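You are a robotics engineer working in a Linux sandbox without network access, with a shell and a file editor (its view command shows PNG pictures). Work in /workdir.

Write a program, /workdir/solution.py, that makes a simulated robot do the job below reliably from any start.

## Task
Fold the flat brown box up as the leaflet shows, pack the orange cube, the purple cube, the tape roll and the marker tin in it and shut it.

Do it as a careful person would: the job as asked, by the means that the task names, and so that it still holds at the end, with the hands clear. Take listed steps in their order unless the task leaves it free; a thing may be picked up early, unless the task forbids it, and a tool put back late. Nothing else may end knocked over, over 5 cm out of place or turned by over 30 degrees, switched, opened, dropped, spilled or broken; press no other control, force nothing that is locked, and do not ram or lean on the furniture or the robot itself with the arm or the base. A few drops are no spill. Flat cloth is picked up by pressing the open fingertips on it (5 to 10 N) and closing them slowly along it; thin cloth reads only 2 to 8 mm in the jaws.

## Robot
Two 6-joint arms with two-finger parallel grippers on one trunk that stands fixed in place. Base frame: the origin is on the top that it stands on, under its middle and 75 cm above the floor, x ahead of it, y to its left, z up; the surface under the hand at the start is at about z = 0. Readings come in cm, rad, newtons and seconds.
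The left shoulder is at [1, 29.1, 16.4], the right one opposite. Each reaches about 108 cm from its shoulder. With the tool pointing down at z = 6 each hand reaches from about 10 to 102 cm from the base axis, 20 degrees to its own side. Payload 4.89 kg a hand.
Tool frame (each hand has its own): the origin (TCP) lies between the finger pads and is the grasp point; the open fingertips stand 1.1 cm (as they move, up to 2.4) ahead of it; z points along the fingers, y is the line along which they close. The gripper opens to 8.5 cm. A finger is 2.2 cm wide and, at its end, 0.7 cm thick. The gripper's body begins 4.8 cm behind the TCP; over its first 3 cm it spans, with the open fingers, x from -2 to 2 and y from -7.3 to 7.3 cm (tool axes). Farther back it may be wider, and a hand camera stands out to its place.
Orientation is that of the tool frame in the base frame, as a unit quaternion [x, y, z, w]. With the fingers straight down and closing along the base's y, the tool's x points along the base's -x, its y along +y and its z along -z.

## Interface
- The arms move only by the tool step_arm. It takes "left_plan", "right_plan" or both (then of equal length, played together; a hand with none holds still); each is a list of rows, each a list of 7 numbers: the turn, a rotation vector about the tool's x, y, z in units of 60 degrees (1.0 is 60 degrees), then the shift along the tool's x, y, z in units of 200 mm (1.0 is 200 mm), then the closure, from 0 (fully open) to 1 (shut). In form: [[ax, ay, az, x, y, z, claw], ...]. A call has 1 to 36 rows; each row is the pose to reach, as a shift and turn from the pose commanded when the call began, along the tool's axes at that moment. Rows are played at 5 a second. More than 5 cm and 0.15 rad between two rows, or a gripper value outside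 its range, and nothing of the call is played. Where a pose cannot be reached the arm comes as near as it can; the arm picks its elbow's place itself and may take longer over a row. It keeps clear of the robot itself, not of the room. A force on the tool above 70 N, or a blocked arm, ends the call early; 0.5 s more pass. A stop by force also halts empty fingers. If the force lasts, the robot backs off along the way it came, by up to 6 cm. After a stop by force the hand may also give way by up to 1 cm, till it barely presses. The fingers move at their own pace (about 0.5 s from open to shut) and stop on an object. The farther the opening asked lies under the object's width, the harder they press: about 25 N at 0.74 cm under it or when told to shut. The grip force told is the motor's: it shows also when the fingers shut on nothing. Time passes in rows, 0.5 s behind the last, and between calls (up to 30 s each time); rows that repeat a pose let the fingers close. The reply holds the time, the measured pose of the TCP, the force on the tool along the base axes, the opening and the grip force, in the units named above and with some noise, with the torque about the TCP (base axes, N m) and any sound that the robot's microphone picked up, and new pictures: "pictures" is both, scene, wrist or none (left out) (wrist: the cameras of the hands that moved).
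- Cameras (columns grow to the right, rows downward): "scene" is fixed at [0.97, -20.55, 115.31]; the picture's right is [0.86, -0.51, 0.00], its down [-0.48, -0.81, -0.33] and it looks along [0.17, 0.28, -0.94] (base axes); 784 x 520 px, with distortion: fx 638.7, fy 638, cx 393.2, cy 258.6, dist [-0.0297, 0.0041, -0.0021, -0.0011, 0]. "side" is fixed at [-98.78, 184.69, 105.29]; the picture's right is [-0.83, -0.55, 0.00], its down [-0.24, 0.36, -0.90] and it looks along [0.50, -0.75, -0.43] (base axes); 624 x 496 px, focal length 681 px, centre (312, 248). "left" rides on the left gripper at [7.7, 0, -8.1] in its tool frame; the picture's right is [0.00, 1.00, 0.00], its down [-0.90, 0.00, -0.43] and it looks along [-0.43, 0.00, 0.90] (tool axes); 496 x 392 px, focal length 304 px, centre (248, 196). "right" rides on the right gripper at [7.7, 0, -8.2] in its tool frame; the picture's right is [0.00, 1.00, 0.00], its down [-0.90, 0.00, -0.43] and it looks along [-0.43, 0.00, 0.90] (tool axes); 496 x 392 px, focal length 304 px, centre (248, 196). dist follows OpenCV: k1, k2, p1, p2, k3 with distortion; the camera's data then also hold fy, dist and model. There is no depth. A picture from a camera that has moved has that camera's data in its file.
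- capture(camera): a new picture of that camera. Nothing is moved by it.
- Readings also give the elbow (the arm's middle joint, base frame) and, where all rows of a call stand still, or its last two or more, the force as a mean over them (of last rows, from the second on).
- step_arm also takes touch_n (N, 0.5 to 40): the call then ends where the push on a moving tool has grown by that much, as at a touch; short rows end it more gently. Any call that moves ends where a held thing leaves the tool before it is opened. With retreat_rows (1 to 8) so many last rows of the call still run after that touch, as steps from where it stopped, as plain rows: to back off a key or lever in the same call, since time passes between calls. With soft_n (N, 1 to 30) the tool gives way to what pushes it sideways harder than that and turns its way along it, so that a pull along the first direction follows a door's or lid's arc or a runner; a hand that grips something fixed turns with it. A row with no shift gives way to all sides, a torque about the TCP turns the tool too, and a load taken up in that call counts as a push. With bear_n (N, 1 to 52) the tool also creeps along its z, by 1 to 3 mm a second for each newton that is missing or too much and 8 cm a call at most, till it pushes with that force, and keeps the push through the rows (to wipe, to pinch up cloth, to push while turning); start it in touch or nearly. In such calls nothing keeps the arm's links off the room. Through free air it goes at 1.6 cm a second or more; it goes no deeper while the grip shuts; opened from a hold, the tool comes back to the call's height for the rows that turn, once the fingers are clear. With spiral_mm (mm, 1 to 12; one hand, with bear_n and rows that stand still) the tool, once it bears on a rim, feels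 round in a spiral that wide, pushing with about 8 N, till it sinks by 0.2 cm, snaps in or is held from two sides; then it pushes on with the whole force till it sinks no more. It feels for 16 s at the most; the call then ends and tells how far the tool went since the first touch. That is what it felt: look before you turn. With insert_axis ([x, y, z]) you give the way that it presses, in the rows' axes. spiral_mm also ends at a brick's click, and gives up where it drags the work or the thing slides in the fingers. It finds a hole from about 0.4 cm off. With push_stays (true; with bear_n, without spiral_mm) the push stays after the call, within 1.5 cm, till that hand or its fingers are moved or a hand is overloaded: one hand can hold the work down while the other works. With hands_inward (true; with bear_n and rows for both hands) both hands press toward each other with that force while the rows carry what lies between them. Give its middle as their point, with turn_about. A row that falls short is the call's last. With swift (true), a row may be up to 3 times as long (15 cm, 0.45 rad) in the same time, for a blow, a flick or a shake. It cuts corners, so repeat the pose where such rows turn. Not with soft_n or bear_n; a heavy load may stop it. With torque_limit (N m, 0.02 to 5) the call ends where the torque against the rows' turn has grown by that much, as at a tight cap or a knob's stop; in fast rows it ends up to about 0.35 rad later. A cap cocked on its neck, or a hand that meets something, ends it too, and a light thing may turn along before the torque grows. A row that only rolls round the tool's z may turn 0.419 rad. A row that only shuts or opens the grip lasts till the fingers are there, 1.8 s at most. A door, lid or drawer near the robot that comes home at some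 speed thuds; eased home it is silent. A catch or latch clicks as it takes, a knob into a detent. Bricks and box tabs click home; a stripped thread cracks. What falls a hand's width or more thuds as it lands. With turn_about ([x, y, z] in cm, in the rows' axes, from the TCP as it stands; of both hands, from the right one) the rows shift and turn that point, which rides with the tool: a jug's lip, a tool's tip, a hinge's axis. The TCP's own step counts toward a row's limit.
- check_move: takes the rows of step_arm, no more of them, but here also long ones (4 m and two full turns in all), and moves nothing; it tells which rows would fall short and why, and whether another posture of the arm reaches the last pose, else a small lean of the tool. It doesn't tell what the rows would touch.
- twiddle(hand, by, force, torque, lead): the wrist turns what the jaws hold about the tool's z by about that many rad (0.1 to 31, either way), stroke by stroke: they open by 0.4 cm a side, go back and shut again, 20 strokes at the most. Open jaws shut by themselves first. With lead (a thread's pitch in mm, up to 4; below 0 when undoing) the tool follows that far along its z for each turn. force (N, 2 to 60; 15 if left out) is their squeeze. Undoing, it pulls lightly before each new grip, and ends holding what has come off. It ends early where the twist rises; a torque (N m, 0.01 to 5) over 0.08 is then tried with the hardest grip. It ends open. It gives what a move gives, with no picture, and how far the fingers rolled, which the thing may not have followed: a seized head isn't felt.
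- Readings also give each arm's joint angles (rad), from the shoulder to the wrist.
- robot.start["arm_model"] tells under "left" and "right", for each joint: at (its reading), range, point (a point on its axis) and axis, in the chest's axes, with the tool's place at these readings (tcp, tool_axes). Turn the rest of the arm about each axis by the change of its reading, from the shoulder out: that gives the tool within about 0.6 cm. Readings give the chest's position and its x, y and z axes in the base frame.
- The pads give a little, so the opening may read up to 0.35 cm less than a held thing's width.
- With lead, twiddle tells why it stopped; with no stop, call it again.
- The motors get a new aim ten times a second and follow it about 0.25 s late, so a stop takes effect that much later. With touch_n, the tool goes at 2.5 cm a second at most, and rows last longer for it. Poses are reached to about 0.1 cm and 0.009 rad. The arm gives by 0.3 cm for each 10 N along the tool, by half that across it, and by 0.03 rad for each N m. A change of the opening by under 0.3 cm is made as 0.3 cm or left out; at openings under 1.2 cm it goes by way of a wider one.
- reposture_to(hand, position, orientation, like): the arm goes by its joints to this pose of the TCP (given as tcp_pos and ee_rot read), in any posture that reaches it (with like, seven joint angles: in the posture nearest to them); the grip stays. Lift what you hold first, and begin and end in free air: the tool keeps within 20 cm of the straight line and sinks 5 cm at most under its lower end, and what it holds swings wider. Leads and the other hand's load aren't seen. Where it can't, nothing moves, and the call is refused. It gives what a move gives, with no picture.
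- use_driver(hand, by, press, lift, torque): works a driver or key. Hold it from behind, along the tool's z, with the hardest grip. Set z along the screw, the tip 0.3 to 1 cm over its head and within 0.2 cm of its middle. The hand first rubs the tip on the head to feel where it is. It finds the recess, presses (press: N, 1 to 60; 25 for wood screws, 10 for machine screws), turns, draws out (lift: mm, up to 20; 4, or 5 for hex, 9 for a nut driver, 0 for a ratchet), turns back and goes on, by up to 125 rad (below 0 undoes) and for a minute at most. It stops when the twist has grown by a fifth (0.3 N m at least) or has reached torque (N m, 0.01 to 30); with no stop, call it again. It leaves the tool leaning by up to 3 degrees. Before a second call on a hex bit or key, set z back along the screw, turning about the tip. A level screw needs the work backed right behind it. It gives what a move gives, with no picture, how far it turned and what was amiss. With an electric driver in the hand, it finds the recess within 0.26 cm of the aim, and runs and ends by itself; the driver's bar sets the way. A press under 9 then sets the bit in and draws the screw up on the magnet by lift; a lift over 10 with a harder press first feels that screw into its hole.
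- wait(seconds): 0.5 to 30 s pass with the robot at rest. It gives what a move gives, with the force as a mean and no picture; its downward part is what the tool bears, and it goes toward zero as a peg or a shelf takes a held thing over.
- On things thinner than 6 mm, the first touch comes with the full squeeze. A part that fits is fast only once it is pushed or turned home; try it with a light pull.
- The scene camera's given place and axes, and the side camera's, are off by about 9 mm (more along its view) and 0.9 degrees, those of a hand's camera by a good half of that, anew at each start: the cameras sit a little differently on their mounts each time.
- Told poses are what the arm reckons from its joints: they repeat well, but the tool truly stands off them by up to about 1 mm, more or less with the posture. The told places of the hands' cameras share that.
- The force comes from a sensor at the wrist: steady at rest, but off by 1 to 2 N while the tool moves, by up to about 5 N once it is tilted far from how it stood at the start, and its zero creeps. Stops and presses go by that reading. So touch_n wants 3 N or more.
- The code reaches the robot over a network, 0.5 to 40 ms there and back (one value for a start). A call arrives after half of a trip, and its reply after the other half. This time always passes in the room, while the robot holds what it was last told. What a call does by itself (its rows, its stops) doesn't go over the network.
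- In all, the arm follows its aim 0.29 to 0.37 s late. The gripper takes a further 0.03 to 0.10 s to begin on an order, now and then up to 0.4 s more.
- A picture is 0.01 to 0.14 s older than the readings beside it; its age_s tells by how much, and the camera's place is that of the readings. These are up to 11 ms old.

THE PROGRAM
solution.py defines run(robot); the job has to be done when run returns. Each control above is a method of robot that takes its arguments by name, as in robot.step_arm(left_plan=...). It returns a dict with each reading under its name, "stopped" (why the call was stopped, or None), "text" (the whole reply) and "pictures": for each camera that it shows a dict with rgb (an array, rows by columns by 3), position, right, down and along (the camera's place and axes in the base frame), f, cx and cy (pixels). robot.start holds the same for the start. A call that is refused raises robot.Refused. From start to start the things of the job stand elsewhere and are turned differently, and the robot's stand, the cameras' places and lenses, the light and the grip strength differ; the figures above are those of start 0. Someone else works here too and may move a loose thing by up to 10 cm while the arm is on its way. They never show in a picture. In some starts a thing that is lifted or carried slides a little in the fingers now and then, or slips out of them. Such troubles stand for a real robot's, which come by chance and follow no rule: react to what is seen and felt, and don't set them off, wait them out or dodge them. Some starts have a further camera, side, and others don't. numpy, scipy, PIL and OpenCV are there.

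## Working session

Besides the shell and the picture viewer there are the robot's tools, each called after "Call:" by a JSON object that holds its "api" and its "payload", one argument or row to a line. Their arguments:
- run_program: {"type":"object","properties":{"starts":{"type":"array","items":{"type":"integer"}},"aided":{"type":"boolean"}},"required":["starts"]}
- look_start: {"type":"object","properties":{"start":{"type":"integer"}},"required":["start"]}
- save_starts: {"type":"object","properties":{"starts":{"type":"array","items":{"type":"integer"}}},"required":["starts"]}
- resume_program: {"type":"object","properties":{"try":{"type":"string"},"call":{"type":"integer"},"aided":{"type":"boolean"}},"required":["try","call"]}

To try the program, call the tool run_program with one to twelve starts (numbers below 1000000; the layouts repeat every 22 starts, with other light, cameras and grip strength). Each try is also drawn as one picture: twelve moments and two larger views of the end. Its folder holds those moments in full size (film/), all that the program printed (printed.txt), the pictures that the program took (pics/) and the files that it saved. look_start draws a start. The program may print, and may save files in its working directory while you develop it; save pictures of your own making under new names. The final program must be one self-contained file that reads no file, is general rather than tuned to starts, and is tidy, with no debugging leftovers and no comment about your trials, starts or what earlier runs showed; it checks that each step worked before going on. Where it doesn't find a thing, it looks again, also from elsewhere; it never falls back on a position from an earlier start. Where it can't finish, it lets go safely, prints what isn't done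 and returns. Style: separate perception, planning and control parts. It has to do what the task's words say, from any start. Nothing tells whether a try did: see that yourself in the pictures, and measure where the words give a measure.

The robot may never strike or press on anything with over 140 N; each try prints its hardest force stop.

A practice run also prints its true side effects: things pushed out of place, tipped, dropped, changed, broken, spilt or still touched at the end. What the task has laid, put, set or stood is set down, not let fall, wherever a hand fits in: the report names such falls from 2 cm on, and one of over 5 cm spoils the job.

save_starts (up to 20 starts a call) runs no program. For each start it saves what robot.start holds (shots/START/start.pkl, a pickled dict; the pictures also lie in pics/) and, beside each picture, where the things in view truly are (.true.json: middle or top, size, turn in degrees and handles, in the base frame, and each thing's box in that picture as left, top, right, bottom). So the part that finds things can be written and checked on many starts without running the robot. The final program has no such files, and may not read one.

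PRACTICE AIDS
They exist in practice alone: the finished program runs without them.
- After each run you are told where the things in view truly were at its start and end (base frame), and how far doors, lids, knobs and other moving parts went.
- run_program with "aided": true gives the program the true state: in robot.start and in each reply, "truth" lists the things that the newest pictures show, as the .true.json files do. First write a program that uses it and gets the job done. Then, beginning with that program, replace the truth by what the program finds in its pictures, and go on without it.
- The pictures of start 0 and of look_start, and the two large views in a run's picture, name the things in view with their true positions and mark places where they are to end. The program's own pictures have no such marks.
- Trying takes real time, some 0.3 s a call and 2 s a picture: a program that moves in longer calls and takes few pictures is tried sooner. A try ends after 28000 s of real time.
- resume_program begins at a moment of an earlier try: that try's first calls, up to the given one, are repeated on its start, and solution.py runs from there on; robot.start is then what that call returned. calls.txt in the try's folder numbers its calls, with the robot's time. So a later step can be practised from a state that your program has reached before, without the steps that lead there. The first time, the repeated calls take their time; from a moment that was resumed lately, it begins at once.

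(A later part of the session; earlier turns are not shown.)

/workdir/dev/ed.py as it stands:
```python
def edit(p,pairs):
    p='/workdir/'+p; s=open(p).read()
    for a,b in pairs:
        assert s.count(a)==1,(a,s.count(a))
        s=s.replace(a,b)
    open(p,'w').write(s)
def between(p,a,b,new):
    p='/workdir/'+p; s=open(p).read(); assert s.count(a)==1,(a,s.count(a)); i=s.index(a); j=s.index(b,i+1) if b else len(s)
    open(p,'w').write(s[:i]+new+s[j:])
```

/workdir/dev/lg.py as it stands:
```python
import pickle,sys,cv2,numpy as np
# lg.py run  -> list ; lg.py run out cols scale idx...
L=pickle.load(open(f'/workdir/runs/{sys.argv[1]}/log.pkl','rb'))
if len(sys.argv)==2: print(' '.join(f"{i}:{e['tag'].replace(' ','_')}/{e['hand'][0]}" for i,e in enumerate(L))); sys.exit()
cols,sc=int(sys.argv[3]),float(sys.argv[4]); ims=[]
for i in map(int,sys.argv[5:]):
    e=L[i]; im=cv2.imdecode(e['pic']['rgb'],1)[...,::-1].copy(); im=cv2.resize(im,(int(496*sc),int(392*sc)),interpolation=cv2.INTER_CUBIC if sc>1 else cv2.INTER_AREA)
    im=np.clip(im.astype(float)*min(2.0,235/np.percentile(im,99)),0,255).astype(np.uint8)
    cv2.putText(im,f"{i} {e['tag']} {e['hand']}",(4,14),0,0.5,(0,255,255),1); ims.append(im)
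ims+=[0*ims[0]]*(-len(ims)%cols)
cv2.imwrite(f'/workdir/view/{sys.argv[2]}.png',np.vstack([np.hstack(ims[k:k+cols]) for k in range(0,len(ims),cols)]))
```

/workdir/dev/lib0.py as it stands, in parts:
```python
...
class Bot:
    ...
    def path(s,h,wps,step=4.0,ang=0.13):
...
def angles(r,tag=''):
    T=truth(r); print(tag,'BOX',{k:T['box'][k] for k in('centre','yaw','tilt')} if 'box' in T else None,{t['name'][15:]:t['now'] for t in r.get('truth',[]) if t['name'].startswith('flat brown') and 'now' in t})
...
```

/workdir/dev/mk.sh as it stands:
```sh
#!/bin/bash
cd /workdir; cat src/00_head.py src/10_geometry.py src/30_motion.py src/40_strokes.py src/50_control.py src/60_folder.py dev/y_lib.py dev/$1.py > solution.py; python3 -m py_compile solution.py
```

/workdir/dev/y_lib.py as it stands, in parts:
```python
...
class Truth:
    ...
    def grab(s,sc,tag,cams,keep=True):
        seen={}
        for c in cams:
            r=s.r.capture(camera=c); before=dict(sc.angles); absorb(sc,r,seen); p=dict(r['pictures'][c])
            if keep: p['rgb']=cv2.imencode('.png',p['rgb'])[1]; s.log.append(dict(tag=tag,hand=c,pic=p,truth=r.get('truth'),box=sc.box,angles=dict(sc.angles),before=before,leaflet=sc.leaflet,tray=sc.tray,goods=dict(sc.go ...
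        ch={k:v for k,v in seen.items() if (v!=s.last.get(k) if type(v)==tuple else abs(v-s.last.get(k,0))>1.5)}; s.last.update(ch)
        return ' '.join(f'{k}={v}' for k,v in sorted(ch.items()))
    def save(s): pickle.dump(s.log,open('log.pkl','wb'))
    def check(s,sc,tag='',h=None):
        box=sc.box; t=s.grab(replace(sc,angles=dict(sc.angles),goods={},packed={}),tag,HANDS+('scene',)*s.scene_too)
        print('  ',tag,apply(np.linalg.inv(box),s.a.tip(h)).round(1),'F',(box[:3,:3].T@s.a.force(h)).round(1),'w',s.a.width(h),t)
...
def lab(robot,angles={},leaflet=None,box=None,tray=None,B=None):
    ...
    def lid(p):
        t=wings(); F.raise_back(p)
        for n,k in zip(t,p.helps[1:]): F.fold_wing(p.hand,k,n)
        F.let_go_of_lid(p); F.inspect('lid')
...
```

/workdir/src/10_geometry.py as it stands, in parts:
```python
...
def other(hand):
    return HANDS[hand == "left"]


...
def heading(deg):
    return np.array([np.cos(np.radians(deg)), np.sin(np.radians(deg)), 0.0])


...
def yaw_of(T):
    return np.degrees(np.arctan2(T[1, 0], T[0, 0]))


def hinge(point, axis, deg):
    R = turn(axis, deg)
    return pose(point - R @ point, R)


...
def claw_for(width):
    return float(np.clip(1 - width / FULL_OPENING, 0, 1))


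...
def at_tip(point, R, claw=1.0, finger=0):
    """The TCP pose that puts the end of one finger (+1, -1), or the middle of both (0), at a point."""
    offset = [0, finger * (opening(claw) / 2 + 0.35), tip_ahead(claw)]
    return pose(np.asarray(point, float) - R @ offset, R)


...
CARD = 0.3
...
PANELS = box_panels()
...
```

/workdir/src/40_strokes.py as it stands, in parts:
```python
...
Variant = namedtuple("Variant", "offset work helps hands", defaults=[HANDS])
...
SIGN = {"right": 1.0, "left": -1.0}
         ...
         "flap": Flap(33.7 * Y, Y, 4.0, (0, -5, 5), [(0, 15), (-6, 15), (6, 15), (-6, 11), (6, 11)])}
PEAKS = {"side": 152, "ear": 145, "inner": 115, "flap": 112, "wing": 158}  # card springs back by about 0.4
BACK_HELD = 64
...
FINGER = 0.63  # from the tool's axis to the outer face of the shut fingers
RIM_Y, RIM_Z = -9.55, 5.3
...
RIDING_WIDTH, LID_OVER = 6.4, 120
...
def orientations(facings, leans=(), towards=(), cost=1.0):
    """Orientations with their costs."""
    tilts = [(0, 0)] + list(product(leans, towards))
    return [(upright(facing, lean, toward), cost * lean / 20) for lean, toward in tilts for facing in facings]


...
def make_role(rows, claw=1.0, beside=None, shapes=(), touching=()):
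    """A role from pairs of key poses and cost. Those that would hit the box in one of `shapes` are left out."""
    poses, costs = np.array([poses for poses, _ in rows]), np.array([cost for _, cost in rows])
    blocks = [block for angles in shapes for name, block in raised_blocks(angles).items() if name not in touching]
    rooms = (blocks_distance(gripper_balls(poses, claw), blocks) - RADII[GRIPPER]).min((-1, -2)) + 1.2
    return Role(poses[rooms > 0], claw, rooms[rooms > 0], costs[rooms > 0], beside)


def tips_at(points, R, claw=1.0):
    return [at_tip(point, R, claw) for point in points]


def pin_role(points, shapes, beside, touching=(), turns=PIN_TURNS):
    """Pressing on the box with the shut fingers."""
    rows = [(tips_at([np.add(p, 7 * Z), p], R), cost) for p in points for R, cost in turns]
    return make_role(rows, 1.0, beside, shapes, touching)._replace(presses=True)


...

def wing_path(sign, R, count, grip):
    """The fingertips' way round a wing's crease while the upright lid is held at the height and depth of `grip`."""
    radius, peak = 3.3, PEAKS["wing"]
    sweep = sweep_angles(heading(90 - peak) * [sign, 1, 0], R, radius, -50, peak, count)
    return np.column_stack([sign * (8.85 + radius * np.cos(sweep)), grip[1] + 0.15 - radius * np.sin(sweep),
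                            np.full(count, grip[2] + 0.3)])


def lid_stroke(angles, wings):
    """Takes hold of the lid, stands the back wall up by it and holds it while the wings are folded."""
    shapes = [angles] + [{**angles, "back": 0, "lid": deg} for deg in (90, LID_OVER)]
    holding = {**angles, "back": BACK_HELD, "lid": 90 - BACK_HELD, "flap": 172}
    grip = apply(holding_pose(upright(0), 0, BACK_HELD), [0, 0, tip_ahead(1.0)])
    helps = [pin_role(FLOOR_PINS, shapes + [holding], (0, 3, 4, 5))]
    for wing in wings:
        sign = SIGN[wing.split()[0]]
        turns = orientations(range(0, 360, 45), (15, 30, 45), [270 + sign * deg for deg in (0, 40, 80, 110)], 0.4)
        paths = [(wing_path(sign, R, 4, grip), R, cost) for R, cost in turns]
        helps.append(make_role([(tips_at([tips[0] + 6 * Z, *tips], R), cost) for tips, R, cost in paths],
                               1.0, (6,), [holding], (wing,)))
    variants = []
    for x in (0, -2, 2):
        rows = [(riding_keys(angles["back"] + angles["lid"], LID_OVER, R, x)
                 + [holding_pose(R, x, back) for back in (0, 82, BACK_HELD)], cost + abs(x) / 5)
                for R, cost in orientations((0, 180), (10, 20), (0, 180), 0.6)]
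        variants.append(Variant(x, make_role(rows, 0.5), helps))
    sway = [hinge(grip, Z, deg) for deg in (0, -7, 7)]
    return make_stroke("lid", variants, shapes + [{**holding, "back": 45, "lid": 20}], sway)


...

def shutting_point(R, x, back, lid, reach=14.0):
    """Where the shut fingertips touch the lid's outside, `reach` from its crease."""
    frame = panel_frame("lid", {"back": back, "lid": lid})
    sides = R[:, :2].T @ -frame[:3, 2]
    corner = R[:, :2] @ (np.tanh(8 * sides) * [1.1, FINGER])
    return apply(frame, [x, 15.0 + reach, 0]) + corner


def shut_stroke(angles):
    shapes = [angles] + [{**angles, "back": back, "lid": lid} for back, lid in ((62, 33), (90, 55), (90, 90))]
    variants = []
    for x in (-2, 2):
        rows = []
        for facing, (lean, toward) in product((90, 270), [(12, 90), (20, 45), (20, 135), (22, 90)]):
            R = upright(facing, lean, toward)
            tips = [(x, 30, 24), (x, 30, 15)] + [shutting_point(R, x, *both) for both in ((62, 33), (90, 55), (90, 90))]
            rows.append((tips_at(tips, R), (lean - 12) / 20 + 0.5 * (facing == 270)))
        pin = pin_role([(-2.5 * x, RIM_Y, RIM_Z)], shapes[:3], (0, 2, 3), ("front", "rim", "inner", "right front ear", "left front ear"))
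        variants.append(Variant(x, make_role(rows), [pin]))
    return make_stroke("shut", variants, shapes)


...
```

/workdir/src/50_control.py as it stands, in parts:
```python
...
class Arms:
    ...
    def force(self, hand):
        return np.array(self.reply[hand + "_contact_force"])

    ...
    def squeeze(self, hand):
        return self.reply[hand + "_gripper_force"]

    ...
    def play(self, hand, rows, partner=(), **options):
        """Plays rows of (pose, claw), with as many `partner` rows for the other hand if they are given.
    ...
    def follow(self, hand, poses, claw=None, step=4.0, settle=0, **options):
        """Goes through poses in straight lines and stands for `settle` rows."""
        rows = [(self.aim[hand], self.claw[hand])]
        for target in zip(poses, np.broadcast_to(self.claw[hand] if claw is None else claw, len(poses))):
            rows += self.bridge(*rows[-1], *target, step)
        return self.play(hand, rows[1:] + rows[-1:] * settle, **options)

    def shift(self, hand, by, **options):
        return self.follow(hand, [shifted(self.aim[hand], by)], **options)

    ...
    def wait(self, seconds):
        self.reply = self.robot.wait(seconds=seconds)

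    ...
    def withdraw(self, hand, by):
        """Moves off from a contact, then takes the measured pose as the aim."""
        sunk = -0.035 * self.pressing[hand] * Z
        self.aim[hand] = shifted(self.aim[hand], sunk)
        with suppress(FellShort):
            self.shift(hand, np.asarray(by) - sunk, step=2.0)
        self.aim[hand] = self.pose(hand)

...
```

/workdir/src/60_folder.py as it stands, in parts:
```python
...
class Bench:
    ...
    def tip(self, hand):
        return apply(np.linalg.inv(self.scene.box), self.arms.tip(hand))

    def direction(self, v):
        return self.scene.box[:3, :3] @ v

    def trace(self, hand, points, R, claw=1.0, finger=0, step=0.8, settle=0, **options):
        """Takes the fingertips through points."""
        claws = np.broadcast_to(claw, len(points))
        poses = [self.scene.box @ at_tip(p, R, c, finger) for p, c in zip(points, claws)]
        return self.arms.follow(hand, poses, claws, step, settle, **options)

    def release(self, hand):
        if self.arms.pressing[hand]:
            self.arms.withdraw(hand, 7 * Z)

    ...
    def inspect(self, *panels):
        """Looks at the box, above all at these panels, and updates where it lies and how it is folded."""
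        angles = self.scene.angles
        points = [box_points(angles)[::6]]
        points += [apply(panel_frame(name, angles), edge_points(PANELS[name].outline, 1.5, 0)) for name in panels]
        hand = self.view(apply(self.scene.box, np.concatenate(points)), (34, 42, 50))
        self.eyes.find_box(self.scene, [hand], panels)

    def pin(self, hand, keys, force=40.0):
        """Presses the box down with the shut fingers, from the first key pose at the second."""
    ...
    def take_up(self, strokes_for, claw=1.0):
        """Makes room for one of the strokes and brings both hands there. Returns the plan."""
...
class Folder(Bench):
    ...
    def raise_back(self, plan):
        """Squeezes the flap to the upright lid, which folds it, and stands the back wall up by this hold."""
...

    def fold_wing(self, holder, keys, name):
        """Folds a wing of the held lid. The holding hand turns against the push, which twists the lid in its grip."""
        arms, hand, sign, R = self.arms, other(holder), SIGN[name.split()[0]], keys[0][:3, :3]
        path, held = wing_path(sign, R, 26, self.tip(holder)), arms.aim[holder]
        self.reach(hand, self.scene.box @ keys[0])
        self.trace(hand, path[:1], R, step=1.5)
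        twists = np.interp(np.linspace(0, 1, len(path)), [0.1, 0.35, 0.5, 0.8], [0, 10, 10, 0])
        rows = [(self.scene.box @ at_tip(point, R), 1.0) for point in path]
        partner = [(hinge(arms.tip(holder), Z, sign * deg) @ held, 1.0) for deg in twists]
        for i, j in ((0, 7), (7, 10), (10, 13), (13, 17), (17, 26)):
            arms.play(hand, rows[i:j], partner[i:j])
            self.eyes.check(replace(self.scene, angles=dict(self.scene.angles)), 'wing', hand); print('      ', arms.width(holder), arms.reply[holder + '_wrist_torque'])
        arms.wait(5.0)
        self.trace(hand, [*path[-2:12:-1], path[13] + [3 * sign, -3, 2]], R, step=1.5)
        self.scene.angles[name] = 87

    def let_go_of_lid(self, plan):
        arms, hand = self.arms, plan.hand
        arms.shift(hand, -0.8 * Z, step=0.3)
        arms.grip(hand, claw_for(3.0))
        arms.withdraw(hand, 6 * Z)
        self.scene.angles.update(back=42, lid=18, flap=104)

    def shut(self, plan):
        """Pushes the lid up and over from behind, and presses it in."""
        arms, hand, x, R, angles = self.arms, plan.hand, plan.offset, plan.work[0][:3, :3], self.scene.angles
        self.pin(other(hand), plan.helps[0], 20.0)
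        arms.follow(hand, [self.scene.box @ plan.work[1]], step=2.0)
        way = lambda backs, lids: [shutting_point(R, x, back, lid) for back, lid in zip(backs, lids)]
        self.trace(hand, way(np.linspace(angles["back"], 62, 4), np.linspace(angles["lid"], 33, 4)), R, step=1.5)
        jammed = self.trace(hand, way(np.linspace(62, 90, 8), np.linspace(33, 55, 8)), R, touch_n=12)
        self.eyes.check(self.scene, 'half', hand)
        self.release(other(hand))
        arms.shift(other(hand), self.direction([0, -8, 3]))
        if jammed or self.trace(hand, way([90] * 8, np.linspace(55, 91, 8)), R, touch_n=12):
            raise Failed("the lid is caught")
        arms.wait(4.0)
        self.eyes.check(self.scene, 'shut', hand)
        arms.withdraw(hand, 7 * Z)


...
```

```bash
cd /workdir; cat dev/ed.py; python3 - <<'E'
import sys; sys.path.insert(0,'dev')
from ed import *
between('src/40_strokes.py','def wing_path(','def lid_stroke(','''FINGER_CORNERS = np.array([(x, side * y, z) for x in (-1.1, 1.1) for side in (-1, 1)
                           for y, z in ((FINGER, 0), (1.2, -0.7), (1.2, -1.6))])


def wing_point(sign, R, grip, deg):
    """Where the shut fingertips hold a wing at an angle while the upright lid is held at `grip`.
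    Their inner corner bears on it far from its crease, where the push twists the lid least."""
    along, normal = heading(-deg) * [sign, 1, 0], heading(90 - deg) * [sign, 1, 0]
    corners = FINGER_CORNERS @ R.T
    bearing = np.exp(-corners @ (normal + np.interp(deg, [30, 90], [0.5, 0]) * along) / 0.2)
    reach = np.interp(deg, [60, 110], [3.2, 3.0]) - bearing @ (corners @ along) / bearing.sum()
    return [8.85 * sign, grip[1] + 0.15, grip[2] + 0.3] + reach * along + (CARD / 2 - (corners @ normal).min()) * normal


''')
edit('src/40_strokes.py',[
("""        paths = [(wing_path(sign, R, 4, grip), R, cost) for R, cost in turns]
""","""        paths = [([wing_point(sign, R, grip, deg) for deg in (-25, 30, 90, PEAKS["wing"])], R, cost) for R, cost in turns]
"""),
('"wing": 158}','"wing": 155}'),
("cost + abs(x) / 5)","cost + abs(x) / 3)"),
("""    shapes = [angles] + [{**angles, "back": back, "lid": lid} for back, lid in ((62, 33), (90, 55), (90, 90))]""",
"""    shapes = [angles] + [{**angles, "back": back, "lid": lid} for back, lid in ((62, 33), (90, 60), (90, 90))]"""),
("""[shutting_point(R, x, *both) for both in ((62, 33), (90, 55), (90, 90))]""","""[shutting_point(R, x, *SHUTTING[i]) for i in (0, 2, 3, 5, 6)]"""),
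("shapes[:3], (0, 2, 3), (","shapes[:3], (0, 2, 3, 4, 5), ("),
("def shutting_point(R, x, back, lid, reach=14.0):","""# The back wall's and the lid's angle, and how far from the lid's crease the fingers push. The back wall has to
# stand before the wings come down over its ears, so for that stretch they push close to the crease.
SHUTTING = [(62, 33, 14), (68, 34, 14), (72, 30, 4.5), (91, 40, 4.5), (91, 52, 5.5), (91, 60, 13), (90, 91, 14)]


def shutting_point(R, x, back, lid, reach):"""),
])
between('src/60_folder.py','    def fold_wing(','    def let_go_of_lid(','''    def fold_wing(self, holder, keys, name):
        """Folds a wing of the held lid. The push twists the lid in its grip and pries that open,
        so the holding hand turns against it by as much as its opening tells."""
        arms, hand, sign, R = self.arms, other(holder), SIGN[name.split()[0]], keys[0][:3, :3]
        grip, held, width, peak = self.tip(holder), arms.aim[holder], arms.width(holder), PEAKS["wing"]
        point, pivot, twist = lambda deg: wing_point(sign, R, grip, deg), arms.tip(holder), 0.0
        self.reach(hand, self.scene.box @ keys[0])
        self.trace(hand, [point(-25)], R, step=1.5, settle=2)
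        zero, stages = arms.force(hand), (-25, 0, 10, 20, 30, 42, 56, 72, 90, 115, peak)
        for start, end in zip(stages, stages[1:]):
            shares = np.minimum(np.arange(1, (end - start) // 6 + 4) / ((end - start) // 6 + 1), 1)
            wanted = np.degrees(np.clip(arms.width(holder) - width, 0, 1) / 2.2) * 1.2
            arms.play(hand, [(self.scene.box @ at_tip(point(start + share * (end - start)), R), 1.0) for share in shares],
                      [(hinge(pivot, Z, sign * (twist + share * (wanted - twist))) @ held, 1.0) for share in shares])
            twist = wanted
            self.eyes.check(replace(self.scene, angles=dict(self.scene.angles)), 'wing', hand); print('      ', end, round(twist, 1), arms.width(holder), arms.reply[holder + '_wrist_torque'])
        arms.follow(holder, [held], step=0.5)
        arms.wait(5.0)
        folded = np.linalg.norm(arms.force(hand) - zero) > 2.5
        self.trace(hand, [*map(point, range(peak - 15, 70, -15)), point(75) + [3 * sign, -3, 2]], R, step=1.5)
        self.scene.angles[name] = 87
        print('   folded', folded, arms.width(holder), arms.squeeze(holder))

''')
between('src/60_folder.py','        way = lambda backs, lids','        self.eyes.check(self.scene, \'half\'','''        way = lambda *stages: [shutting_point(R, x, *stage) for a, b in zip(stages, stages[1:]) for stage in np.linspace(a, b, 5)[1:]]
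        self.trace(hand, way((angles["back"] - 15, angles["lid"], 14), *SHUTTING[:3]), R, step=1.5)
        self.eyes.check(self.scene, 'low', hand)
        jammed = self.trace(hand, way(*SHUTTING[2:4]), R, touch_n=12)
        self.eyes.check(self.scene, 'up', hand)
        jammed = jammed or self.trace(hand, way(*SHUTTING[3:6]), R, touch_n=12)
''')
edit('src/60_folder.py',[("way([90] * 8, np.linspace(55, 91, 8))","way(*SHUTTING[5:])")])
E
cat > dev/z2.py <<'E'
UP={n:85 for n in PANELS if 'ear' in n or 'side' in n}; UP.update(front=90,rim=90,inner=90)
def run(robot):
    F,a,sc,E=lab(robot,dict(UP,flap=60),(49.2,-23,-90),None,(12.5,-68.8,-47),B=True); a.claw={'left':1.0,'right':1.0}; E.scene_too=True; A=sc.angles
    E.grab(sc,'',['scene']); print(sc.box[:2,3],yaw_of(sc.box))
    try:
        W=['right wing','left wing']
        p=F.take_up(lambda:[lid_stroke(A,W)],claw_for(RIDING_WIDTH)); F.raise_back(p)
        for n,k in zip(W,p.helps[1:]): print(k[0][:3,:3].T.round(1).tolist()); F.fold_wing(p.hand,k,n)
        F.let_go_of_lid(p); F.inspect(); E.grab(sc,'',['scene']); print(A)
        p=F.take_up(lambda:[shut_stroke(A)]); F.shut(p); A.update(back=90,lid=90); F.inspect(); a.wait(20); E.check(sc,'end',p.hand)
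    except Failed as e: print('FAILED',e)
    E.save()
E
sed -i "/self.eyes.check(replace(self.scene, angles=dict(self.scene.angles)), 'open', hand)/d" src/60_folder.py; dev/mk.sh z2; sed -n '/def shut(/,/^# ===/p' src/60_folder.py
```

```text
def edit(p,pairs):
    p='/workdir/'+p; s=open(p).read()
    for a,b in pairs:
        assert s.count(a)==1,(a,s.count(a))
        s=s.replace(a,b)
    open(p,'w').write(s)
def between(p,a,b,new):
    p='/workdir/'+p; s=open(p).read(); assert s.count(a)==1,(a,s.count(a)); i=s.index(a); j=s.index(b,i+1) if b else len(s)
    open(p,'w').write(s[:i]+new+s[j:])
    def shut(self, plan):
        """Pushes the lid up and over from behind, and presses it in."""
        arms, hand, x, R, angles = self.arms, plan.hand, plan.offset, plan.work[0][:3, :3], self.scene.angles
        self.pin(other(hand), plan.helps[0], 20.0)
        arms.follow(hand, [self.scene.box @ plan.work[1]], step=2.0)
        way = lambda *stages: [shutting_point(R, x, *stage) for a, b in zip(stages, stages[1:]) for stage in np.linspace(a, b, 5)[1:]]
        self.trace(hand, way((angles["back"] - 15, angles["lid"], 14), *SHUTTING[:3]), R, step=1.5)
        self.eyes.check(self.scene, 'low', hand)
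        jammed = self.trace(hand, way(*SHUTTING[2:4]), R, touch_n=12)
        self.eyes.check(self.scene, 'up', hand)
        jammed = jammed or self.trace(hand, way(*SHUTTING[3:6]), R, touch_n=12)
        self.eyes.check(self.scene, 'half', hand)
        self.release(other(hand))
        arms.shift(other(hand), self.direction([0, -8, 3]))
        if jammed or self.trace(hand, way(*SHUTTING[5:]), R, touch_n=12):
            raise Failed("the lid is caught")
        arms.wait(4.0)
        self.eyes.check(self.scene, 'shut', hand)
        arms.withdraw(hand, 7 * Z)


# ======================================================================================
```

Call:
{"api": "resume_program", "payload": {
  "try": "075_start11",
  "call": 295,
  "aided": true
}}

```text
start 11: the program ran to its end; ended at 764 s after 159 calls; force stops 0; side effects: parcel lid is still touched; picture: runs/078_start11/film.png
truly, at the start (base frame, cm): flat brown box middle [9.6, -22.1, 0.2], turned 10.0 degrees; orange cube middle [13.2, -61.8, 2.1], turned -40.0 degrees; flat brown box inside top [9.6, -22.0, 0.3], turned 10.0 degrees; purple cube middle [19.5, -68.7, 2.1], turned -52.0 degrees; tape roll middle [5.4, -68.9, 1.4], turned -47.0 degrees; marker tin middle [11.8, -75.8, 1.9], turned -47.0 degrees; flat box leaflet middle [49.2, -23.0, 13.3], turned -90.0 degrees; small white box middle [48.1, 10.1, 3.4], turned -90.0 degrees; mailer box lid middle [74.0, -39.7, 7.5], turned to -0.0 degrees (shut 0.0, open 125.0); violet test lamp middle [43.6, -83.6, 4.2], turned 142.0 degrees; flat brown box right back ear middle [19.1, -7.8, 0.2], turned to 0.0 degrees (shut 90.0, open 0.0); large mailer box middle [77.2, -39.8, 4.1], turned -91.0 degrees; flat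 brown box right side middle [21.3, -20.0, 0.2], turned to 0.0 degrees (shut 90.0, open 0.0); test lamp switch middle [41.7, -86.1, 3.0], turned to 7.0 degrees (shut -7.0, open 7.0); flat brown box right lid wing middle [15.9, 4.1, 0.2], turned to 0.0 degrees (shut 90.0, open 0.0); flat brown box right front ear middle [23.5, -32.3, 0.2], turned to -0.0 degrees (shut 90.0, open 0.0)
truly, at the end (base frame, cm): flat brown box middle [22.9, -15.9, 0.2], turned -3.0 degrees; orange cube middle [13.2, -61.8, 2.1], turned -40.0 degrees; flat brown box inside top [22.9, -15.7, 0.3], turned -3.0 degrees; purple cube middle [19.5, -68.7, 2.1], turned -52.0 degrees; tape roll middle [5.4, -68.9, 1.4], turned -47.0 degrees; marker tin middle [11.8, -75.8, 1.9], turned -47.0 degrees; flat brown box lid middle [23.1, -12.7, 11.3], turned to 53.0 degrees (shut 90.0, open 0.0); flat brown box back wall middle [23.4, -5.8, 2.7], turned to 85.8 degrees (shut 90.0, open 0.0); flat brown box left back ear middle [16.8, -6.0, 2.7], turned to 89.3 degrees (shut 90.0, open 0.0); flat brown box left lid wing middle [12.5, -13.2, 10.7], turned to 36.9 degrees (shut 90.0, open 0.0); flat brown box right back ear middle [30.0, -6.7, 2.7], turned to 89.3 degrees (shut 90.0, open 0.0); flat brown box right lid wing middle [32.0, -14.8, 10.1], turned to 86.2 degrees (shut 90.0, open 0.0); flat brown box lid flap middle [22.6, -20.7, 15.7], turned to 103.8 degrees (shut 90.0, open 0.0); flat brown box left side middle [13.5, -15.4, 2.7], turned to 89.2 degrees (shut 90.0, open 0.0); flat brown box wall top middle [22.4, -25.5, 5.2], turned to 89.1 degrees (shut 90.0, open 0.0); flat brown box right side middle [32.3, -16.4, 2.7], turned to 89.2 degrees (shut 90.0, open 0.0)
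truly, parts that move: mailer box lid turns from 0 (shut) to 125 (open) degrees: -0 at the start, -0 to -0 on the way, -0 at the end; flat brown box right back ear turns from 90 (shut) to 0 (open) degrees: 0 at the start, 0 to 89.3 on the way, 89.3 at the end; flat brown box right side turns from 90 (shut) to 0 (open) degrees: 0 at the start, 0 to 89.7 on the way, 89.2 at the end; test lamp switch turns from -7 (shut) to 7 (open) degrees: 7 at the start, 7 to 7 on the way, 7 at the end; flat brown box right lid wing turns from 90 (shut) to 0 (open) degrees: 0 at the start, 0 to 145.7 on the way, 86.2 at the end; flat brown box right front ear turns from 90 (shut) to 0 (open) degrees: -0 at the start, -0 to -0 on the way, -0 at the end; flat brown box left back ear turns from 90 (shut) to 0 (open) degrees: 81.4 at the start, 81.4 to 89.3 on the way, 89.3 at the end; flat brown box back wall turns from 90 (shut) to 0 (open) degrees: -0.2 at the start, -0.2 to 86.4 on the way, 85.8 at the end
 lid=28.7
       115 0.9 0.84 [0.11, -0.08, 0.19]
   wing [ 6.5  8.8 20.3] F [ 5.3 -1.5  0.4] w 0.0 BOX=(19.9, -13.9, 0.7, -11.0, 3) Rwing=145.5
       155 0.0 0.84 [0.02, -0.06, 0.04]
   folded True 0.84 23.9
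[[-0.6, -0.6, -0.5], [-0.7, 0.7, 0.0], [0.3, 0.4, -0.9]]
   wing [-11.8  13.7  19.9] F [1.4 4.1 0. ] w 0.0 BOX=(20.7, -14.4, 0.6, -9.0, 2) Lwing=5.2 Rwing=85.6
       0 0.0 0.84 [-0.04, -0.15, 0.37]
   wing [-12.1  13.1  19.9] F [ 0.5  4.5 -1.1] w 0.0 BOX=(21.3, -15.2, 0.6, -7.0, 2) Lwing=8.2 lid=25.4
       10 0.0 0.87 [0.02, -0.12, 0.51]
   wing [-12.7  12.2  19.9] F [0.6 6.5 0.2] w 0.0 BOX=(22.2, -15.9, 0.5, -6.0, 2) Lwing=11.4 back=51.3 lid=23.7
       20 0.9 0.93 [0.03, -0.23, 0.68]
   wing [-13.1  11.   19.9] F [-1.8  6.6 -0.6] w 0.0 BOX=(22.9, -15.9, 0.6, -4.0, 2) Lwing=15.6
       30 2.8 1.05 [-0.01, -0.1, 0.81]
   wing [-12.6  10.1  20. ] F [-1.8  6.3  0.8] w 0.0 BOX=(23.4, -15.7, 0.6, -4.0, 2) Lwing=28.4 lid=25.9
       42 6.6 1.21 [-0.09, -0.27, 0.82]
   wing [-12.1   9.4  19.9] F [-4.   7.6 -0.3] w 0.0 BOX=(23.6, -15.6, 0.7, -4.0, 2) Lwing=41.0
       56 11.6 1.36 [-0.03, -0.11, 0.9]
   wing [-11.4   8.9  19.9] F [-3.9  4.5 -0.8] w 0.0 BOX=(22.2, -15.4, 0.7, -10.0, 2) Lwing=68.2 lid=27.6
       72 16.3 1.36 [-0.05, -0.15, 0.63]
   wing [-10.3   8.5  19.9] F [ 0.2  0.  -0.9] w 0.0 BOX=(19.4, -15.8, 1.2, -24.0, 6) Lwing=41.6 back=49.0
       90 16.3 0.84 [0.04, -0.07, 0.02]
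   wing [-8.9  8.5 19.9] F [ 0.   0.  -0.5] w 0.0 BOX=(23.8, -16.2, 1.1, -7.0, 6)
       115 0.0 0.84 [-0.03, -0.05, -0.01]
   wing [-6.3  8.7 19.9] F [-0.8  0.1 -1. ] w 0.0 
       155 0.0 0.84 [-0.05, -0.07, 0.01]
   folded False 0.84 24.5
   look BOX=(23.0, -15.7, 0.2, -4.0, 0) LBE=85.6 Lwing=36.9 RBE=85.6 back=43.4 flap=104.2 lid=23.4
{'floor': 0.0, 'front': 89.4, 'rim': 89.1, 'inner': 90.1, 'back': 43.4, 'lid': 23.4, 'flap': 104.2, 'right side': 89.7, 'right front ear': 85, 'right back ear': 85.6, 'right wing': 85.5, 'left side': 89.1, 'left front ear': 89.6, 'left back ear': 85.6, 'left wing': 36.9}
plan shut left 1.5 1.5 off -2 z [-0.  -0.2 -1. ] t 734
   press [-4.9  0.4 18.9] [-3.   0.4 20.8] [-0.01  0.01  0.  ]
   pin [ 5.  -9.5  5.3] [ 0.  0. -1.] [-3.   0.4 20.8]
   low [-2.  11.8  9.3] F [-0.7 -0.   1.3] w 0.0 LBE=87.6 RBE=87.6 back=63.0 lid=45.9
   up [-2.   8.1  8.6] F [-0.3  2.   2. ] w 0.0 back=83.2 flap=109.7 lid=52.3
   half [-2.1  7.1  8.7] F [-2.2  0.9  3.6] w 0.0 BOX=(22.9, -15.9, 0.2, -3.0, 0) LBE=89.3 back=86.3 flap=125.3
FAILED the lid is caught
```

```bash
cd /workdir; head -48 runs/078_start11/printed.txt | cut -c1-200; python3 dev/lg.py 078_start11 | tr ' ' '\n' | tail -52 | tr '\n' ' '
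```

```text
[ 22.  -10.9] -10.0
plan lid left 2.2 1.3 off 0 z [-0.2 -0.2 -1. ] t 589
   confirm inner=87.9
   press [-8.4 -2.1 38.7] [-4.  -1.8 39.2] [-0.03 -0.01  0.  ]
   pin [ 0.  -5.6  0.4] [-0.1  0.1 -1. ] [-4.  -1.8 39.2]
   bears True [-0.01  0.    0.36]
   on [-0.  30.8  0.9] F [-0.4  2.6  0.4] w 6.45 flap=79.6
   ridden [ 0.   3.4 17.1] F [-1.3  0.7  0.4] w 6.39 LFE=89.6 flap=61.4 lid=111.9
   press [-0.4 -0.5 26. ] [-0.3 -0.7 25.8] [0. 0. 0.]
STOP stopped in row 5 (left hand): the held thing left the tool; the commanded pose is now the measured one [ 0.75 -0.05  2.    1.8   1.48  0.57] [ 0.36 -0.23  2.71  2.42  1.37 -1.05]
STOP stopped in row 4 (left hand): the held thing left the tool; the commanded pose is now the measured one [ 0.74 -0.06  2.03  1.83  1.48  0.56] [ 0.36 -0.23  2.71  2.42  1.37 -1.05]
   grip 0.87 15.8
   back up [ 0.1  9.7 20.2] F [-0.7  6.   3.2] w 1.43 BOX=(22.1, -10.9, 0.2, -10.0, 0) flap=165.3 inner=89.9 lid=-1.9
[[0.6, -0.6, -0.5], [-0.7, -0.7, -0.0], [-0.3, 0.4, -0.9]]
   wing [11.9 13.8 20.3] F [ 0.6  0.9 -0.1] w 0.0 BOX=(21.5, -13.1, 0.3, -11.0, 1) LBE=87.3 RBE=87.3 back=59.9 flap=172.0 lid=23.9
       0 0.0 0.84 [0.07, -0.15, -0.01]
   wing [12.1 13.1 20.3] F [0.8 4.  1.6] w 0.0 BOX=(21.1, -13.2, 0.3, -12.0, 1) Rwing=4.6
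       10 0.0 0.84 [0.05, -0.13, -0.26]
   wing [12.7 12.3 20.4] F [-0.1  5.7  1.2] w 0.0 BOX=(20.7, -13.2, 0.3, -13.0, 1) Rwing=8.9
       20 0.0 0.87 [0.05, -0.02, -0.48]
   wing [13.1 11.3 20.4] F [1.6 6.1 1.2] w 0.0 BOX=(20.1, -13.2, 0.3, -15.0, 1) Rwing=12.4 back=58.0
       30 0.9 0.96 [0.03, 0.0, -0.63]
   wing [12.7 10.2 20.3] F [3.7 6.5 1.8] w 0.0 BOX=(19.6, -13.3, 0.4, -16.0, 1) Rwing=25.1 lid=25.9
       42 3.8 1.12 [0.07, 0.16, -0.76]
   wing [12.1  9.5 20.4] F [3.4 7.3 1.3] w 0.0 BOX=(19.9, -13.6, 0.4, -14.0, 1) Rwing=42.8 back=56.4
       56 8.8 1.21 [0.06, -0.03, -0.8]
   wing [11.5  9.  20.4] F [5.5 6.7 2.1] w 0.0 BOX=(20.6, -13.8, 0.4, -11.0, 2) Rwing=63.3 lid=27.6
       72 11.6 1.21 [0.09, -0.01, -0.66]
   wing [10.5  8.8 20.3] F [5.3 3.9 0. ] w 0.0 BOX=(22.1, -14.0, 0.7, -2.0, 3) Rwing=88.1 back=53.7 lid=30.3
       90 11.6 0.87 [-0.02, -0.12, -0.38]
   wing [ 9.1  8.5 20.3] F [ 5.1 -3.5  1.1] w 0.0 BOX=(20.4, -13.9, 0.7, -9.0, 3) Rwing=105.4 lid=28.7
       115 0.9 0.84 [0.11, -0.08, 0.19]
   wing [ 6.5  8.8 20.3] F [ 5.3 -1.5  0.4] w 0.0 BOX=(19.9, -13.9, 0.7, -11.0, 3) Rwing=145.5
       155 0.0 0.84 [0.02, -0.06, 0.04]
   folded True 0.84 23.9
[[-0.6, -0.6, -0.5], [-0.7, 0.7, 0.0], [0.3, 0.4, -0.9]]
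   wing [-11.8  13.7  19.9] F [1.4 4.1 0. ] w 0.0 BOX=(20.7, -14.4, 0.6, -9.0, 2) Lwing=5.2 Rwing=85.6
       0 0.0 0.84 [-0.04, -0.15, 0.37]
   wing [-12.1  13.1  19.9] F [ 0.5  4.5 -1.1] w 0.0 BOX=(21.3, -15.2, 0.6, -7.0, 2) Lwing=8.2 lid=25.4
       10 0.0 0.87 [0.02, -0.12, 0.51]
   wing [-12.7  12.2  19.9] F [0.6 6.5 0.2] w 0.0 BOX=(22.2, -15.9, 0.5, -6.0, 2) Lwing=11.4 back=51.3 lid=23.7
       20 0.9 0.93 [0.03, -0.23, 0.68]
   wing [-13.1  11.   19.9] F [-1.8  6.6 -0.6] w 0.0 BOX=(22.9, -15.9, 0.6, -4.0, 2) Lwing=15.6
       30 2.8 1.05 [-0.01, -0.1, 0.81]
   wing [-12.6  10.1  20. ] F [-1.8  6.3  0.8] w 0.0 BOX=(23.4, -15.7, 0.6, -4.0, 2) Lwing=28.4 lid=25.9
       42 6.6 1.21 [-0.09, -0.27, 0.82]
   wing [-12.1   9.4  19.9] F [-4.   7.6 -0.3] w 0.0 BOX=(23.6, -15.6, 0.7, -4.0, 2) Lwing=41.0
       56 11.6 1.36 [-0.03, -0.11, 0.9]
33:wing/l 34:wing/r 35:wing/s 36:wing/l 37:wing/r 38:wing/s 39:wing/l 40:wing/r 41:wing/s 42:wing/l 43:wing/r 44:wing/s 45:wing/l 46:wing/r 47:wing/s 48:wing/l 49:wing/r 50:wing/s 51:wing/l 52:wing/r 53:wing/s 54:wing/l 55:wing/r 56:wing/s 57:wing/l 58:wing/r 59:wing/s 60:wing/l 61:wing/r 62:wing/s 63:wing/l 64:wing/r 65:wing/s 66:wing/l 67:wing/r 68:wing/s 69:wing/l 70:wing/r 71:wing/s 72:look_/l 73:/s 74:confirm/l 75:confirm/r 76:low/l 77:low/r 78:low/s 79:up/l 80:up/r 81:up/s 82:half/l 83:half/r 84:half/s 
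```

```bash
cd /workdir; tail -25 runs/066_start11/printed.txt | cut -c1-250
```

```text
slid BOX=(21.9, -12.9, 0.2, -3.0, 0) RBE=85.7 rim=87.8
True
(np.float64(1.7437589906886704), np.float64(6.260060851894075), np.float64(9.245227542450372), np.float64(2.1037589906886702)) [-0.29  0.29 -0.91]
on [-2. 24. 16.] F [-0.4  0.3  0.6] w 0.0
up [-2.  12.3 17.3] F [-0.9  0.2  1. ] w 0.0 BOX=(21.9, -12.8, 0.2, -3.0, 0) LBE=87.7 back=61.5 lid=33.8
0.15 [-2.1  8.1 15.9] F [-0.5  0.4  0.8] w 0.0 back=70.7 lid=42.0
0.3 [-2.1  4.6 13.4] F [-0.6  0.5  1.1] w 0.0 LBE=88.9 back=79.9 lid=51.2
0.4 [-2.   1.9 12.3] F [-0.5  0.1  1.3] w 0.0 Lwing=87.5 back=89.5
0.5 [-2.   0.7 11.5] F [-0.7  0.3  1.3] w 0.0 lid=57.6
unpinned [-2.1  0.7 11.5] F [-0.9  0.4  1.2] w 0.0
0.6 [-1.9  0.2 10.6] F [-0.8  0.4  1.6] w 0.0 BOX=(21.8, -13.5, 0.2, -2.0, 0) lid=62.5
0.7 [-2.  -0.4  9.5] F [-0.8  0.3  1.3] w 0.0 BOX=(21.7, -14.7, 0.2, -2.0, 0) lid=68.2
0.8 [-2.  -1.4  8.2] F [-1.5 -0.   1.9] w 0.0 BOX=(21.6, -15.9, 0.2, -1.0, 0) lid=75.3
0.9 [-2.  -3.1  7.1] F [-0.9 -0.2  1.4] w 0.0 BOX=(21.5, -16.8, 0.2, -1.0, 0) lid=81.9
1 [-2.  -3.8  5.6] F [-1.2 -0.4  1.2] w 0.0 BOX=(21.5, -17.1, 0.2, -1.0, 0) lid=89.3
pressed [-2.  -3.8  5.1] F [-0.7 -0.1  2.7] w 0.0 lid=91.8
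free [-2.1 -3.7 11. ] F [-0.6 -0.4 -0.3] w 0.0
later [-2.1 -3.8 11. ] F [-0.7 -0.3 -0.2] w 0.0
```

```bash
cd /workdir; python3 - <<'E'
import sys; sys.path.insert(0,'dev')
from ed import *
edit('src/40_strokes.py',[
("reach = np.interp(deg, [60, 110], [3.2, 3.0])","reach = np.interp(deg, [45, 80, 115, 140], [3.3, 2.5, 2.5, 3.0])"),
("SHUTTING = [(62, 33, 14), (68, 34, 14), (72, 30, 4.5), (91, 40, 4.5), (91, 52, 5.5), (91, 60, 13), (90, 91, 14)]",
 "SHUTTING = [(62, 33, 14), (62, 38, 14), (68, 36, 3.8), (91, 45, 3.8), (91, 65, 5.5), (90, 80, 13), (90, 91, 14)]"),
("""        pin = pin_role([(-2.5 * x, RIM_Y, RIM_Z)], shapes[:3], (0, 2, 3, 4, 5), ("front", "rim", "inner", "right front ear", "left front ear"))
        variants.append(Variant(x, make_role(rows), [pin]))""",
"""        fence = [(tips_at([(x, -13.0, 9), (x, -10.3 - (FINGER_CORNERS @ R[1]).max(), 2.5)], R), cost)
                 for R, cost in orientations(range(0, 360, 45), (15, 28), (225, 270, 315), 0.3)]
        variants.append(Variant(x, make_role(rows), [make_role(fence, 1.0, range(7), shapes)]))"""),
("((62, 33), (90, 60), (90, 90))]","((62, 33), (90, 50), (90, 70), (90, 90))]"),
])
edit('src/60_folder.py',[
("            wanted = np.degrees(np.clip(arms.width(holder) - width, 0, 1) / 2.2) * 1.2\n",
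 "            pried = np.degrees(np.clip(arms.width(holder) - width, 0, 0.7) / 2.2)\n            wanted = (pried + 4.0) * np.interp(end, [0, 30, 56, 90], [0, 1, 1, 0])\n"),
("(-25, 0, 10, 20, 30, 42, 56, 72, 90, 115, peak)","(-25, 10, 22, 33, 44, 56, 72, 90, peak)"),
("        self.pin(other(hand), plan.helps[0], 20.0)\n","        arms.follow(other(hand), [self.scene.box @ plan.helps[0][1]], step=1.5)\n"),
("""        self.release(other(hand))
        arms.shift(other(hand), self.direction([0, -8, 3]))
        if jammed or self.trace(hand, way(*SHUTTING[5:])""","""        if jammed or self.trace(hand, way(*SHUTTING[4:])"""),
("way(*SHUTTING[3:6])","way(*SHUTTING[3:5])"),
("""'shut', hand)
        arms.withdraw(hand, 7 * Z)""","""'shut', hand)
        arms.withdraw(hand, 7 * Z)
        arms.withdraw(other(hand), self.direction([0, -2, 7]))"""),
])
E
dev/mk.sh z2
```

```text
(no output)
```

Call:
{"api": "resume_program", "payload": {
  "try": "075_start11",
  "call": 295,
  "aided": true
}}

```text
start 11: the program ran to its end; ended at 810 s after 160 calls; force stops 0; side effects: none; picture: runs/079_start11/film.png
truly, at the start (base frame, cm): flat brown box middle [9.6, -22.1, 0.2], turned 10.0 degrees; orange cube middle [13.2, -61.8, 2.1], turned -40.0 degrees; flat brown box inside top [9.6, -22.0, 0.3], turned 10.0 degrees; purple cube middle [19.5, -68.7, 2.1], turned -52.0 degrees; tape roll middle [5.4, -68.9, 1.4], turned -47.0 degrees; marker tin middle [11.8, -75.8, 1.9], turned -47.0 degrees; flat box leaflet middle [49.2, -23.0, 13.3], turned -90.0 degrees; small white box middle [48.1, 10.1, 3.4], turned -90.0 degrees; mailer box lid middle [74.0, -39.7, 7.5], turned to -0.0 degrees (shut 0.0, open 125.0); violet test lamp middle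 [43.6, -83.6, 4.2], turned 142.0 degrees; flat brown box right back ear middle [19.1, -7.8, 0.2], turned to 0.0 degrees (shut 90.0, open 0.0); large mailer box middle [77.2, -39.8, 4.1], turned -91.0 degrees; flat brown box right side middle [21.3, -20.0, 0.2], turned to 0.0 degrees (shut 90.0, open 0.0); test lamp switch middle [41.7, -86.1, 3.0], turned to 7.0 degrees (shut -7.0, open 7.0); flat brown box right lid wing middle [15.9, 4.1, 0.2], turned to 0.0 degrees (shut 90.0, open 0.0); flat brown box right front ear middle [23.5, -32.3, 0.2], turned to -0.0 degrees (shut 90.0, open 0.0)
truly, at the end (base frame, cm): flat brown box middle [23.9, -11.5, 0.2], turned 10.0 degrees; orange cube middle [13.2, -61.8, 2.1], turned -40.0 degrees; flat brown box inside top [23.9, -11.4, 0.3], turned 10.0 degrees; purple cube middle [19.5, -68.7, 2.1], turned -52.0 degrees; tape roll middle [5.4, -68.9, 1.4], turned -47.0 degrees; marker tin middle [11.8, -75.8, 1.9], turned -47.0 degrees; flat brown box wall top middle [25.6, -21.0, 5.2], turned to 89.2 degrees (shut 90.0, open 0.0); flat brown box front wall middle [25.7, -21.3, 2.7], turned to 89.4 degrees (shut 90.0, open 0.0); flat brown box inner wall middle [25.5, -20.6, 2.7], turned to 90.0 degrees (shut 90.0, open 0.0); flat brown box lid middle [23.9, -11.1, 5.0], turned to 90.4 degrees (shut 90.0, open 0.0); flat brown box right lid wing middle [32.8, -9.9, 3.0], turned to 87.8 degrees (shut 90.0, open 0.0); flat brown box right side middle [33.2, -9.9, 2.7], turned to 89.3 degrees (shut 90.0, open 0.0); flat brown box left lid wing middle [15.0, -13.0, 3.0], turned to 87.8 degrees (shut 90.0, open 0.0); flat brown box left side middle [14.7, -13.2, 2.7], turned to 89.3 degrees (shut 90.0, open 0.0); flat box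 leaflet middle [49.2, -23.0, 13.3], turned -90.0 degrees; flat brown box back wall middle [22.2, -1.8, 2.7], turned to 90.5 degrees (shut 90.0, open 0.0)
truly, parts that move: mailer box lid turns from 0 (shut) to 125 (open) degrees: -0 at the start, -0 to -0 on the way, -0 at the end; flat brown box right back ear turns from 90 (shut) to 0 (open) degrees: 0 at the start, 0 to 90 on the way, 90 at the end; flat brown box right side turns from 90 (shut) to 0 (open) degrees: 0 at the start, 0 to 89.7 on the way, 89.3 at the end; test lamp switch turns from -7 (shut) to 7 (open) degrees: 7 at the start, 7 to 7 on the way, 7 at the end; flat brown box right lid wing turns from 90 (shut) to 0 (open) degrees: 0 at the start, 0 to 145.8 on the way, 87.8 at the end; flat brown box right front ear turns from 90 (shut) to 0 (open) degrees: -0 at the start, -0 to 89.6 on the way, 89.6 at the end; flat brown box left back ear turns from 90 (shut) to 0 (open) degrees: 81.4 at the start, 81.4 to 90 on the way, 90 at the end; flat brown box back wall turns from 90 (shut) to 0 (open) degrees: -0.2 at the start, -0.2 to 90.5 on the way, 90.5 at the end
.87 [-0.01, -0.17, -0.35]
   wing [10.5  9.1 19.9] F [ 6.5 -0.4  0.2] w 0.0 BOX=(20.4, -13.3, 0.5, -11.0, 2) Rwing=78.3 back=54.9
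       90 0.0 0.84 [0.01, -0.09, -0.02]
   wing [ 6.5  8.7 19.9] F [ 5.5 -1.1  0.3] w 0.0 BOX=(20.3, -13.4, 0.5, -11.0, 2) Rwing=145.4
       155 0.0 0.84 [0.0, -0.07, 0.0]
   folded True 0.84 24.5
[[-0.6, -0.6, -0.5], [-0.7, 0.7, 0.0], [0.3, 0.4, -0.9]]
   wing [-12.2  13.   19.9] F [ 0.5  5.3 -0.9] w 0.0 BOX=(21.7, -15.3, 0.5, -8.0, 2) Lwing=9.1 Rwing=85.7 back=52.0 lid=24.6
       10 1.3 0.87 [0.04, -0.06, 0.58]
   wing [-12.9  12.   19.9] F [1.1 6.4 0.5] w 0.0 BOX=(22.4, -15.7, 0.6, -6.0, 2) Lwing=13.4
       22 3.5 0.99 [-0.02, -0.11, 0.75]
   wing [-13.1  10.9  20. ] F [-1.6  7.   0.3] w 0.0 BOX=(23.0, -15.7, 0.7, -6.0, 2) Lwing=21.6
       33 7.9 1.21 [-0.11, -0.19, 0.85]
   wing [-12.6   9.9  20. ] F [-1.5  7.3  0.3] w 0.0 BOX=(22.7, -15.5, 0.7, -8.0, 2) Lwing=40.4 lid=27.0
       44 13.6 1.33 [-0.07, -0.32, 0.93]
   wing [-12.    9.5  19.9] F [-3.8  4.9  0.4] w 0.0 BOX=(22.2, -15.3, 0.7, -10.0, 3) Lwing=57.5
       56 16.8 1.36 [-0.12, -0.29, 0.69]
   wing [-11.2   9.4  19.9] F [-4.   3.7 -0.8] w 0.0 BOX=(22.5, -15.7, 0.9, -11.0, 4) Lwing=72.0
       72 9.3 0.99 [0.01, -0.07, 0.54]
   wing [-10.5   9.1  19.9] F [-5.2 -1.3 -0.2] w 0.0 BOX=(23.5, -15.9, 1.0, -8.0, 5) Lwing=81.0
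       90 0.0 0.84 [0.02, -0.26, 0.03]
   wing [-6.4  8.7 19.9] F [-5.  -2.1 -0.7] w 0.0 BOX=(23.6, -15.9, 1.0, -8.0, 5) Lwing=144.7
       155 0.0 0.84 [-0.04, -0.21, 0.0]
   folded True 0.84 24.7
   look BOX=(22.5, -15.4, 0.2, -6.0, 0) Lwing=85.2 back=43.6 flap=104.2 lid=23.5
{'floor': 0.0, 'front': 89.4, 'rim': 89.2, 'inner': 89.9, 'back': 43.6, 'lid': 23.5, 'flap': 104.2, 'right side': 89.7, 'right front ear': 85, 'right back ear': 85.7, 'right wing': 85.7, 'left side': 89.1, 'left front ear': 89.6, 'left back ear': 85.7, 'left wing': 85.2}
  move to [ 24. -11.] 10.0 for shut 1.8
   confirm RFE=89.6
   look BOX=(23.9, -11.1, 0.2, 10.0, 0) LBE=85.5
plan shut left 1.8 1.5 off 2 z [-0.  -0.2 -1. ] t 754
   low [ 1.9 12.3  8.4] F [-0.6 -0.1  1.2] w 0.0 BOX=(23.9, -11.5, 0.2, 10.0, 0) LBE=87.3 back=60.5 lid=42.1
   up [2.  8.3 7.8] F [-0.9  0.6  2.5] w 0.0 BOX=(24.0, -11.6, 0.2, 10.0, 0) LBE=89.0 RBE=89.0 back=81.9 lid=54.9
   half [2.  6.  7.4] F [-0.6  0.4  2. ] w 0.0 Rwing=87.4 back=90.5 lid=62.2
   shut [ 2.  -5.   5.3] F [-0.7 -0.1  1.5] w 0.0 BOX=(23.9, -11.5, 0.2, 10.0, 0) Lwing=87.8 lid=90.4
   end [ 1.4  7.2 24. ] F [-0.9 -0.4  0.5] w 0.0
```

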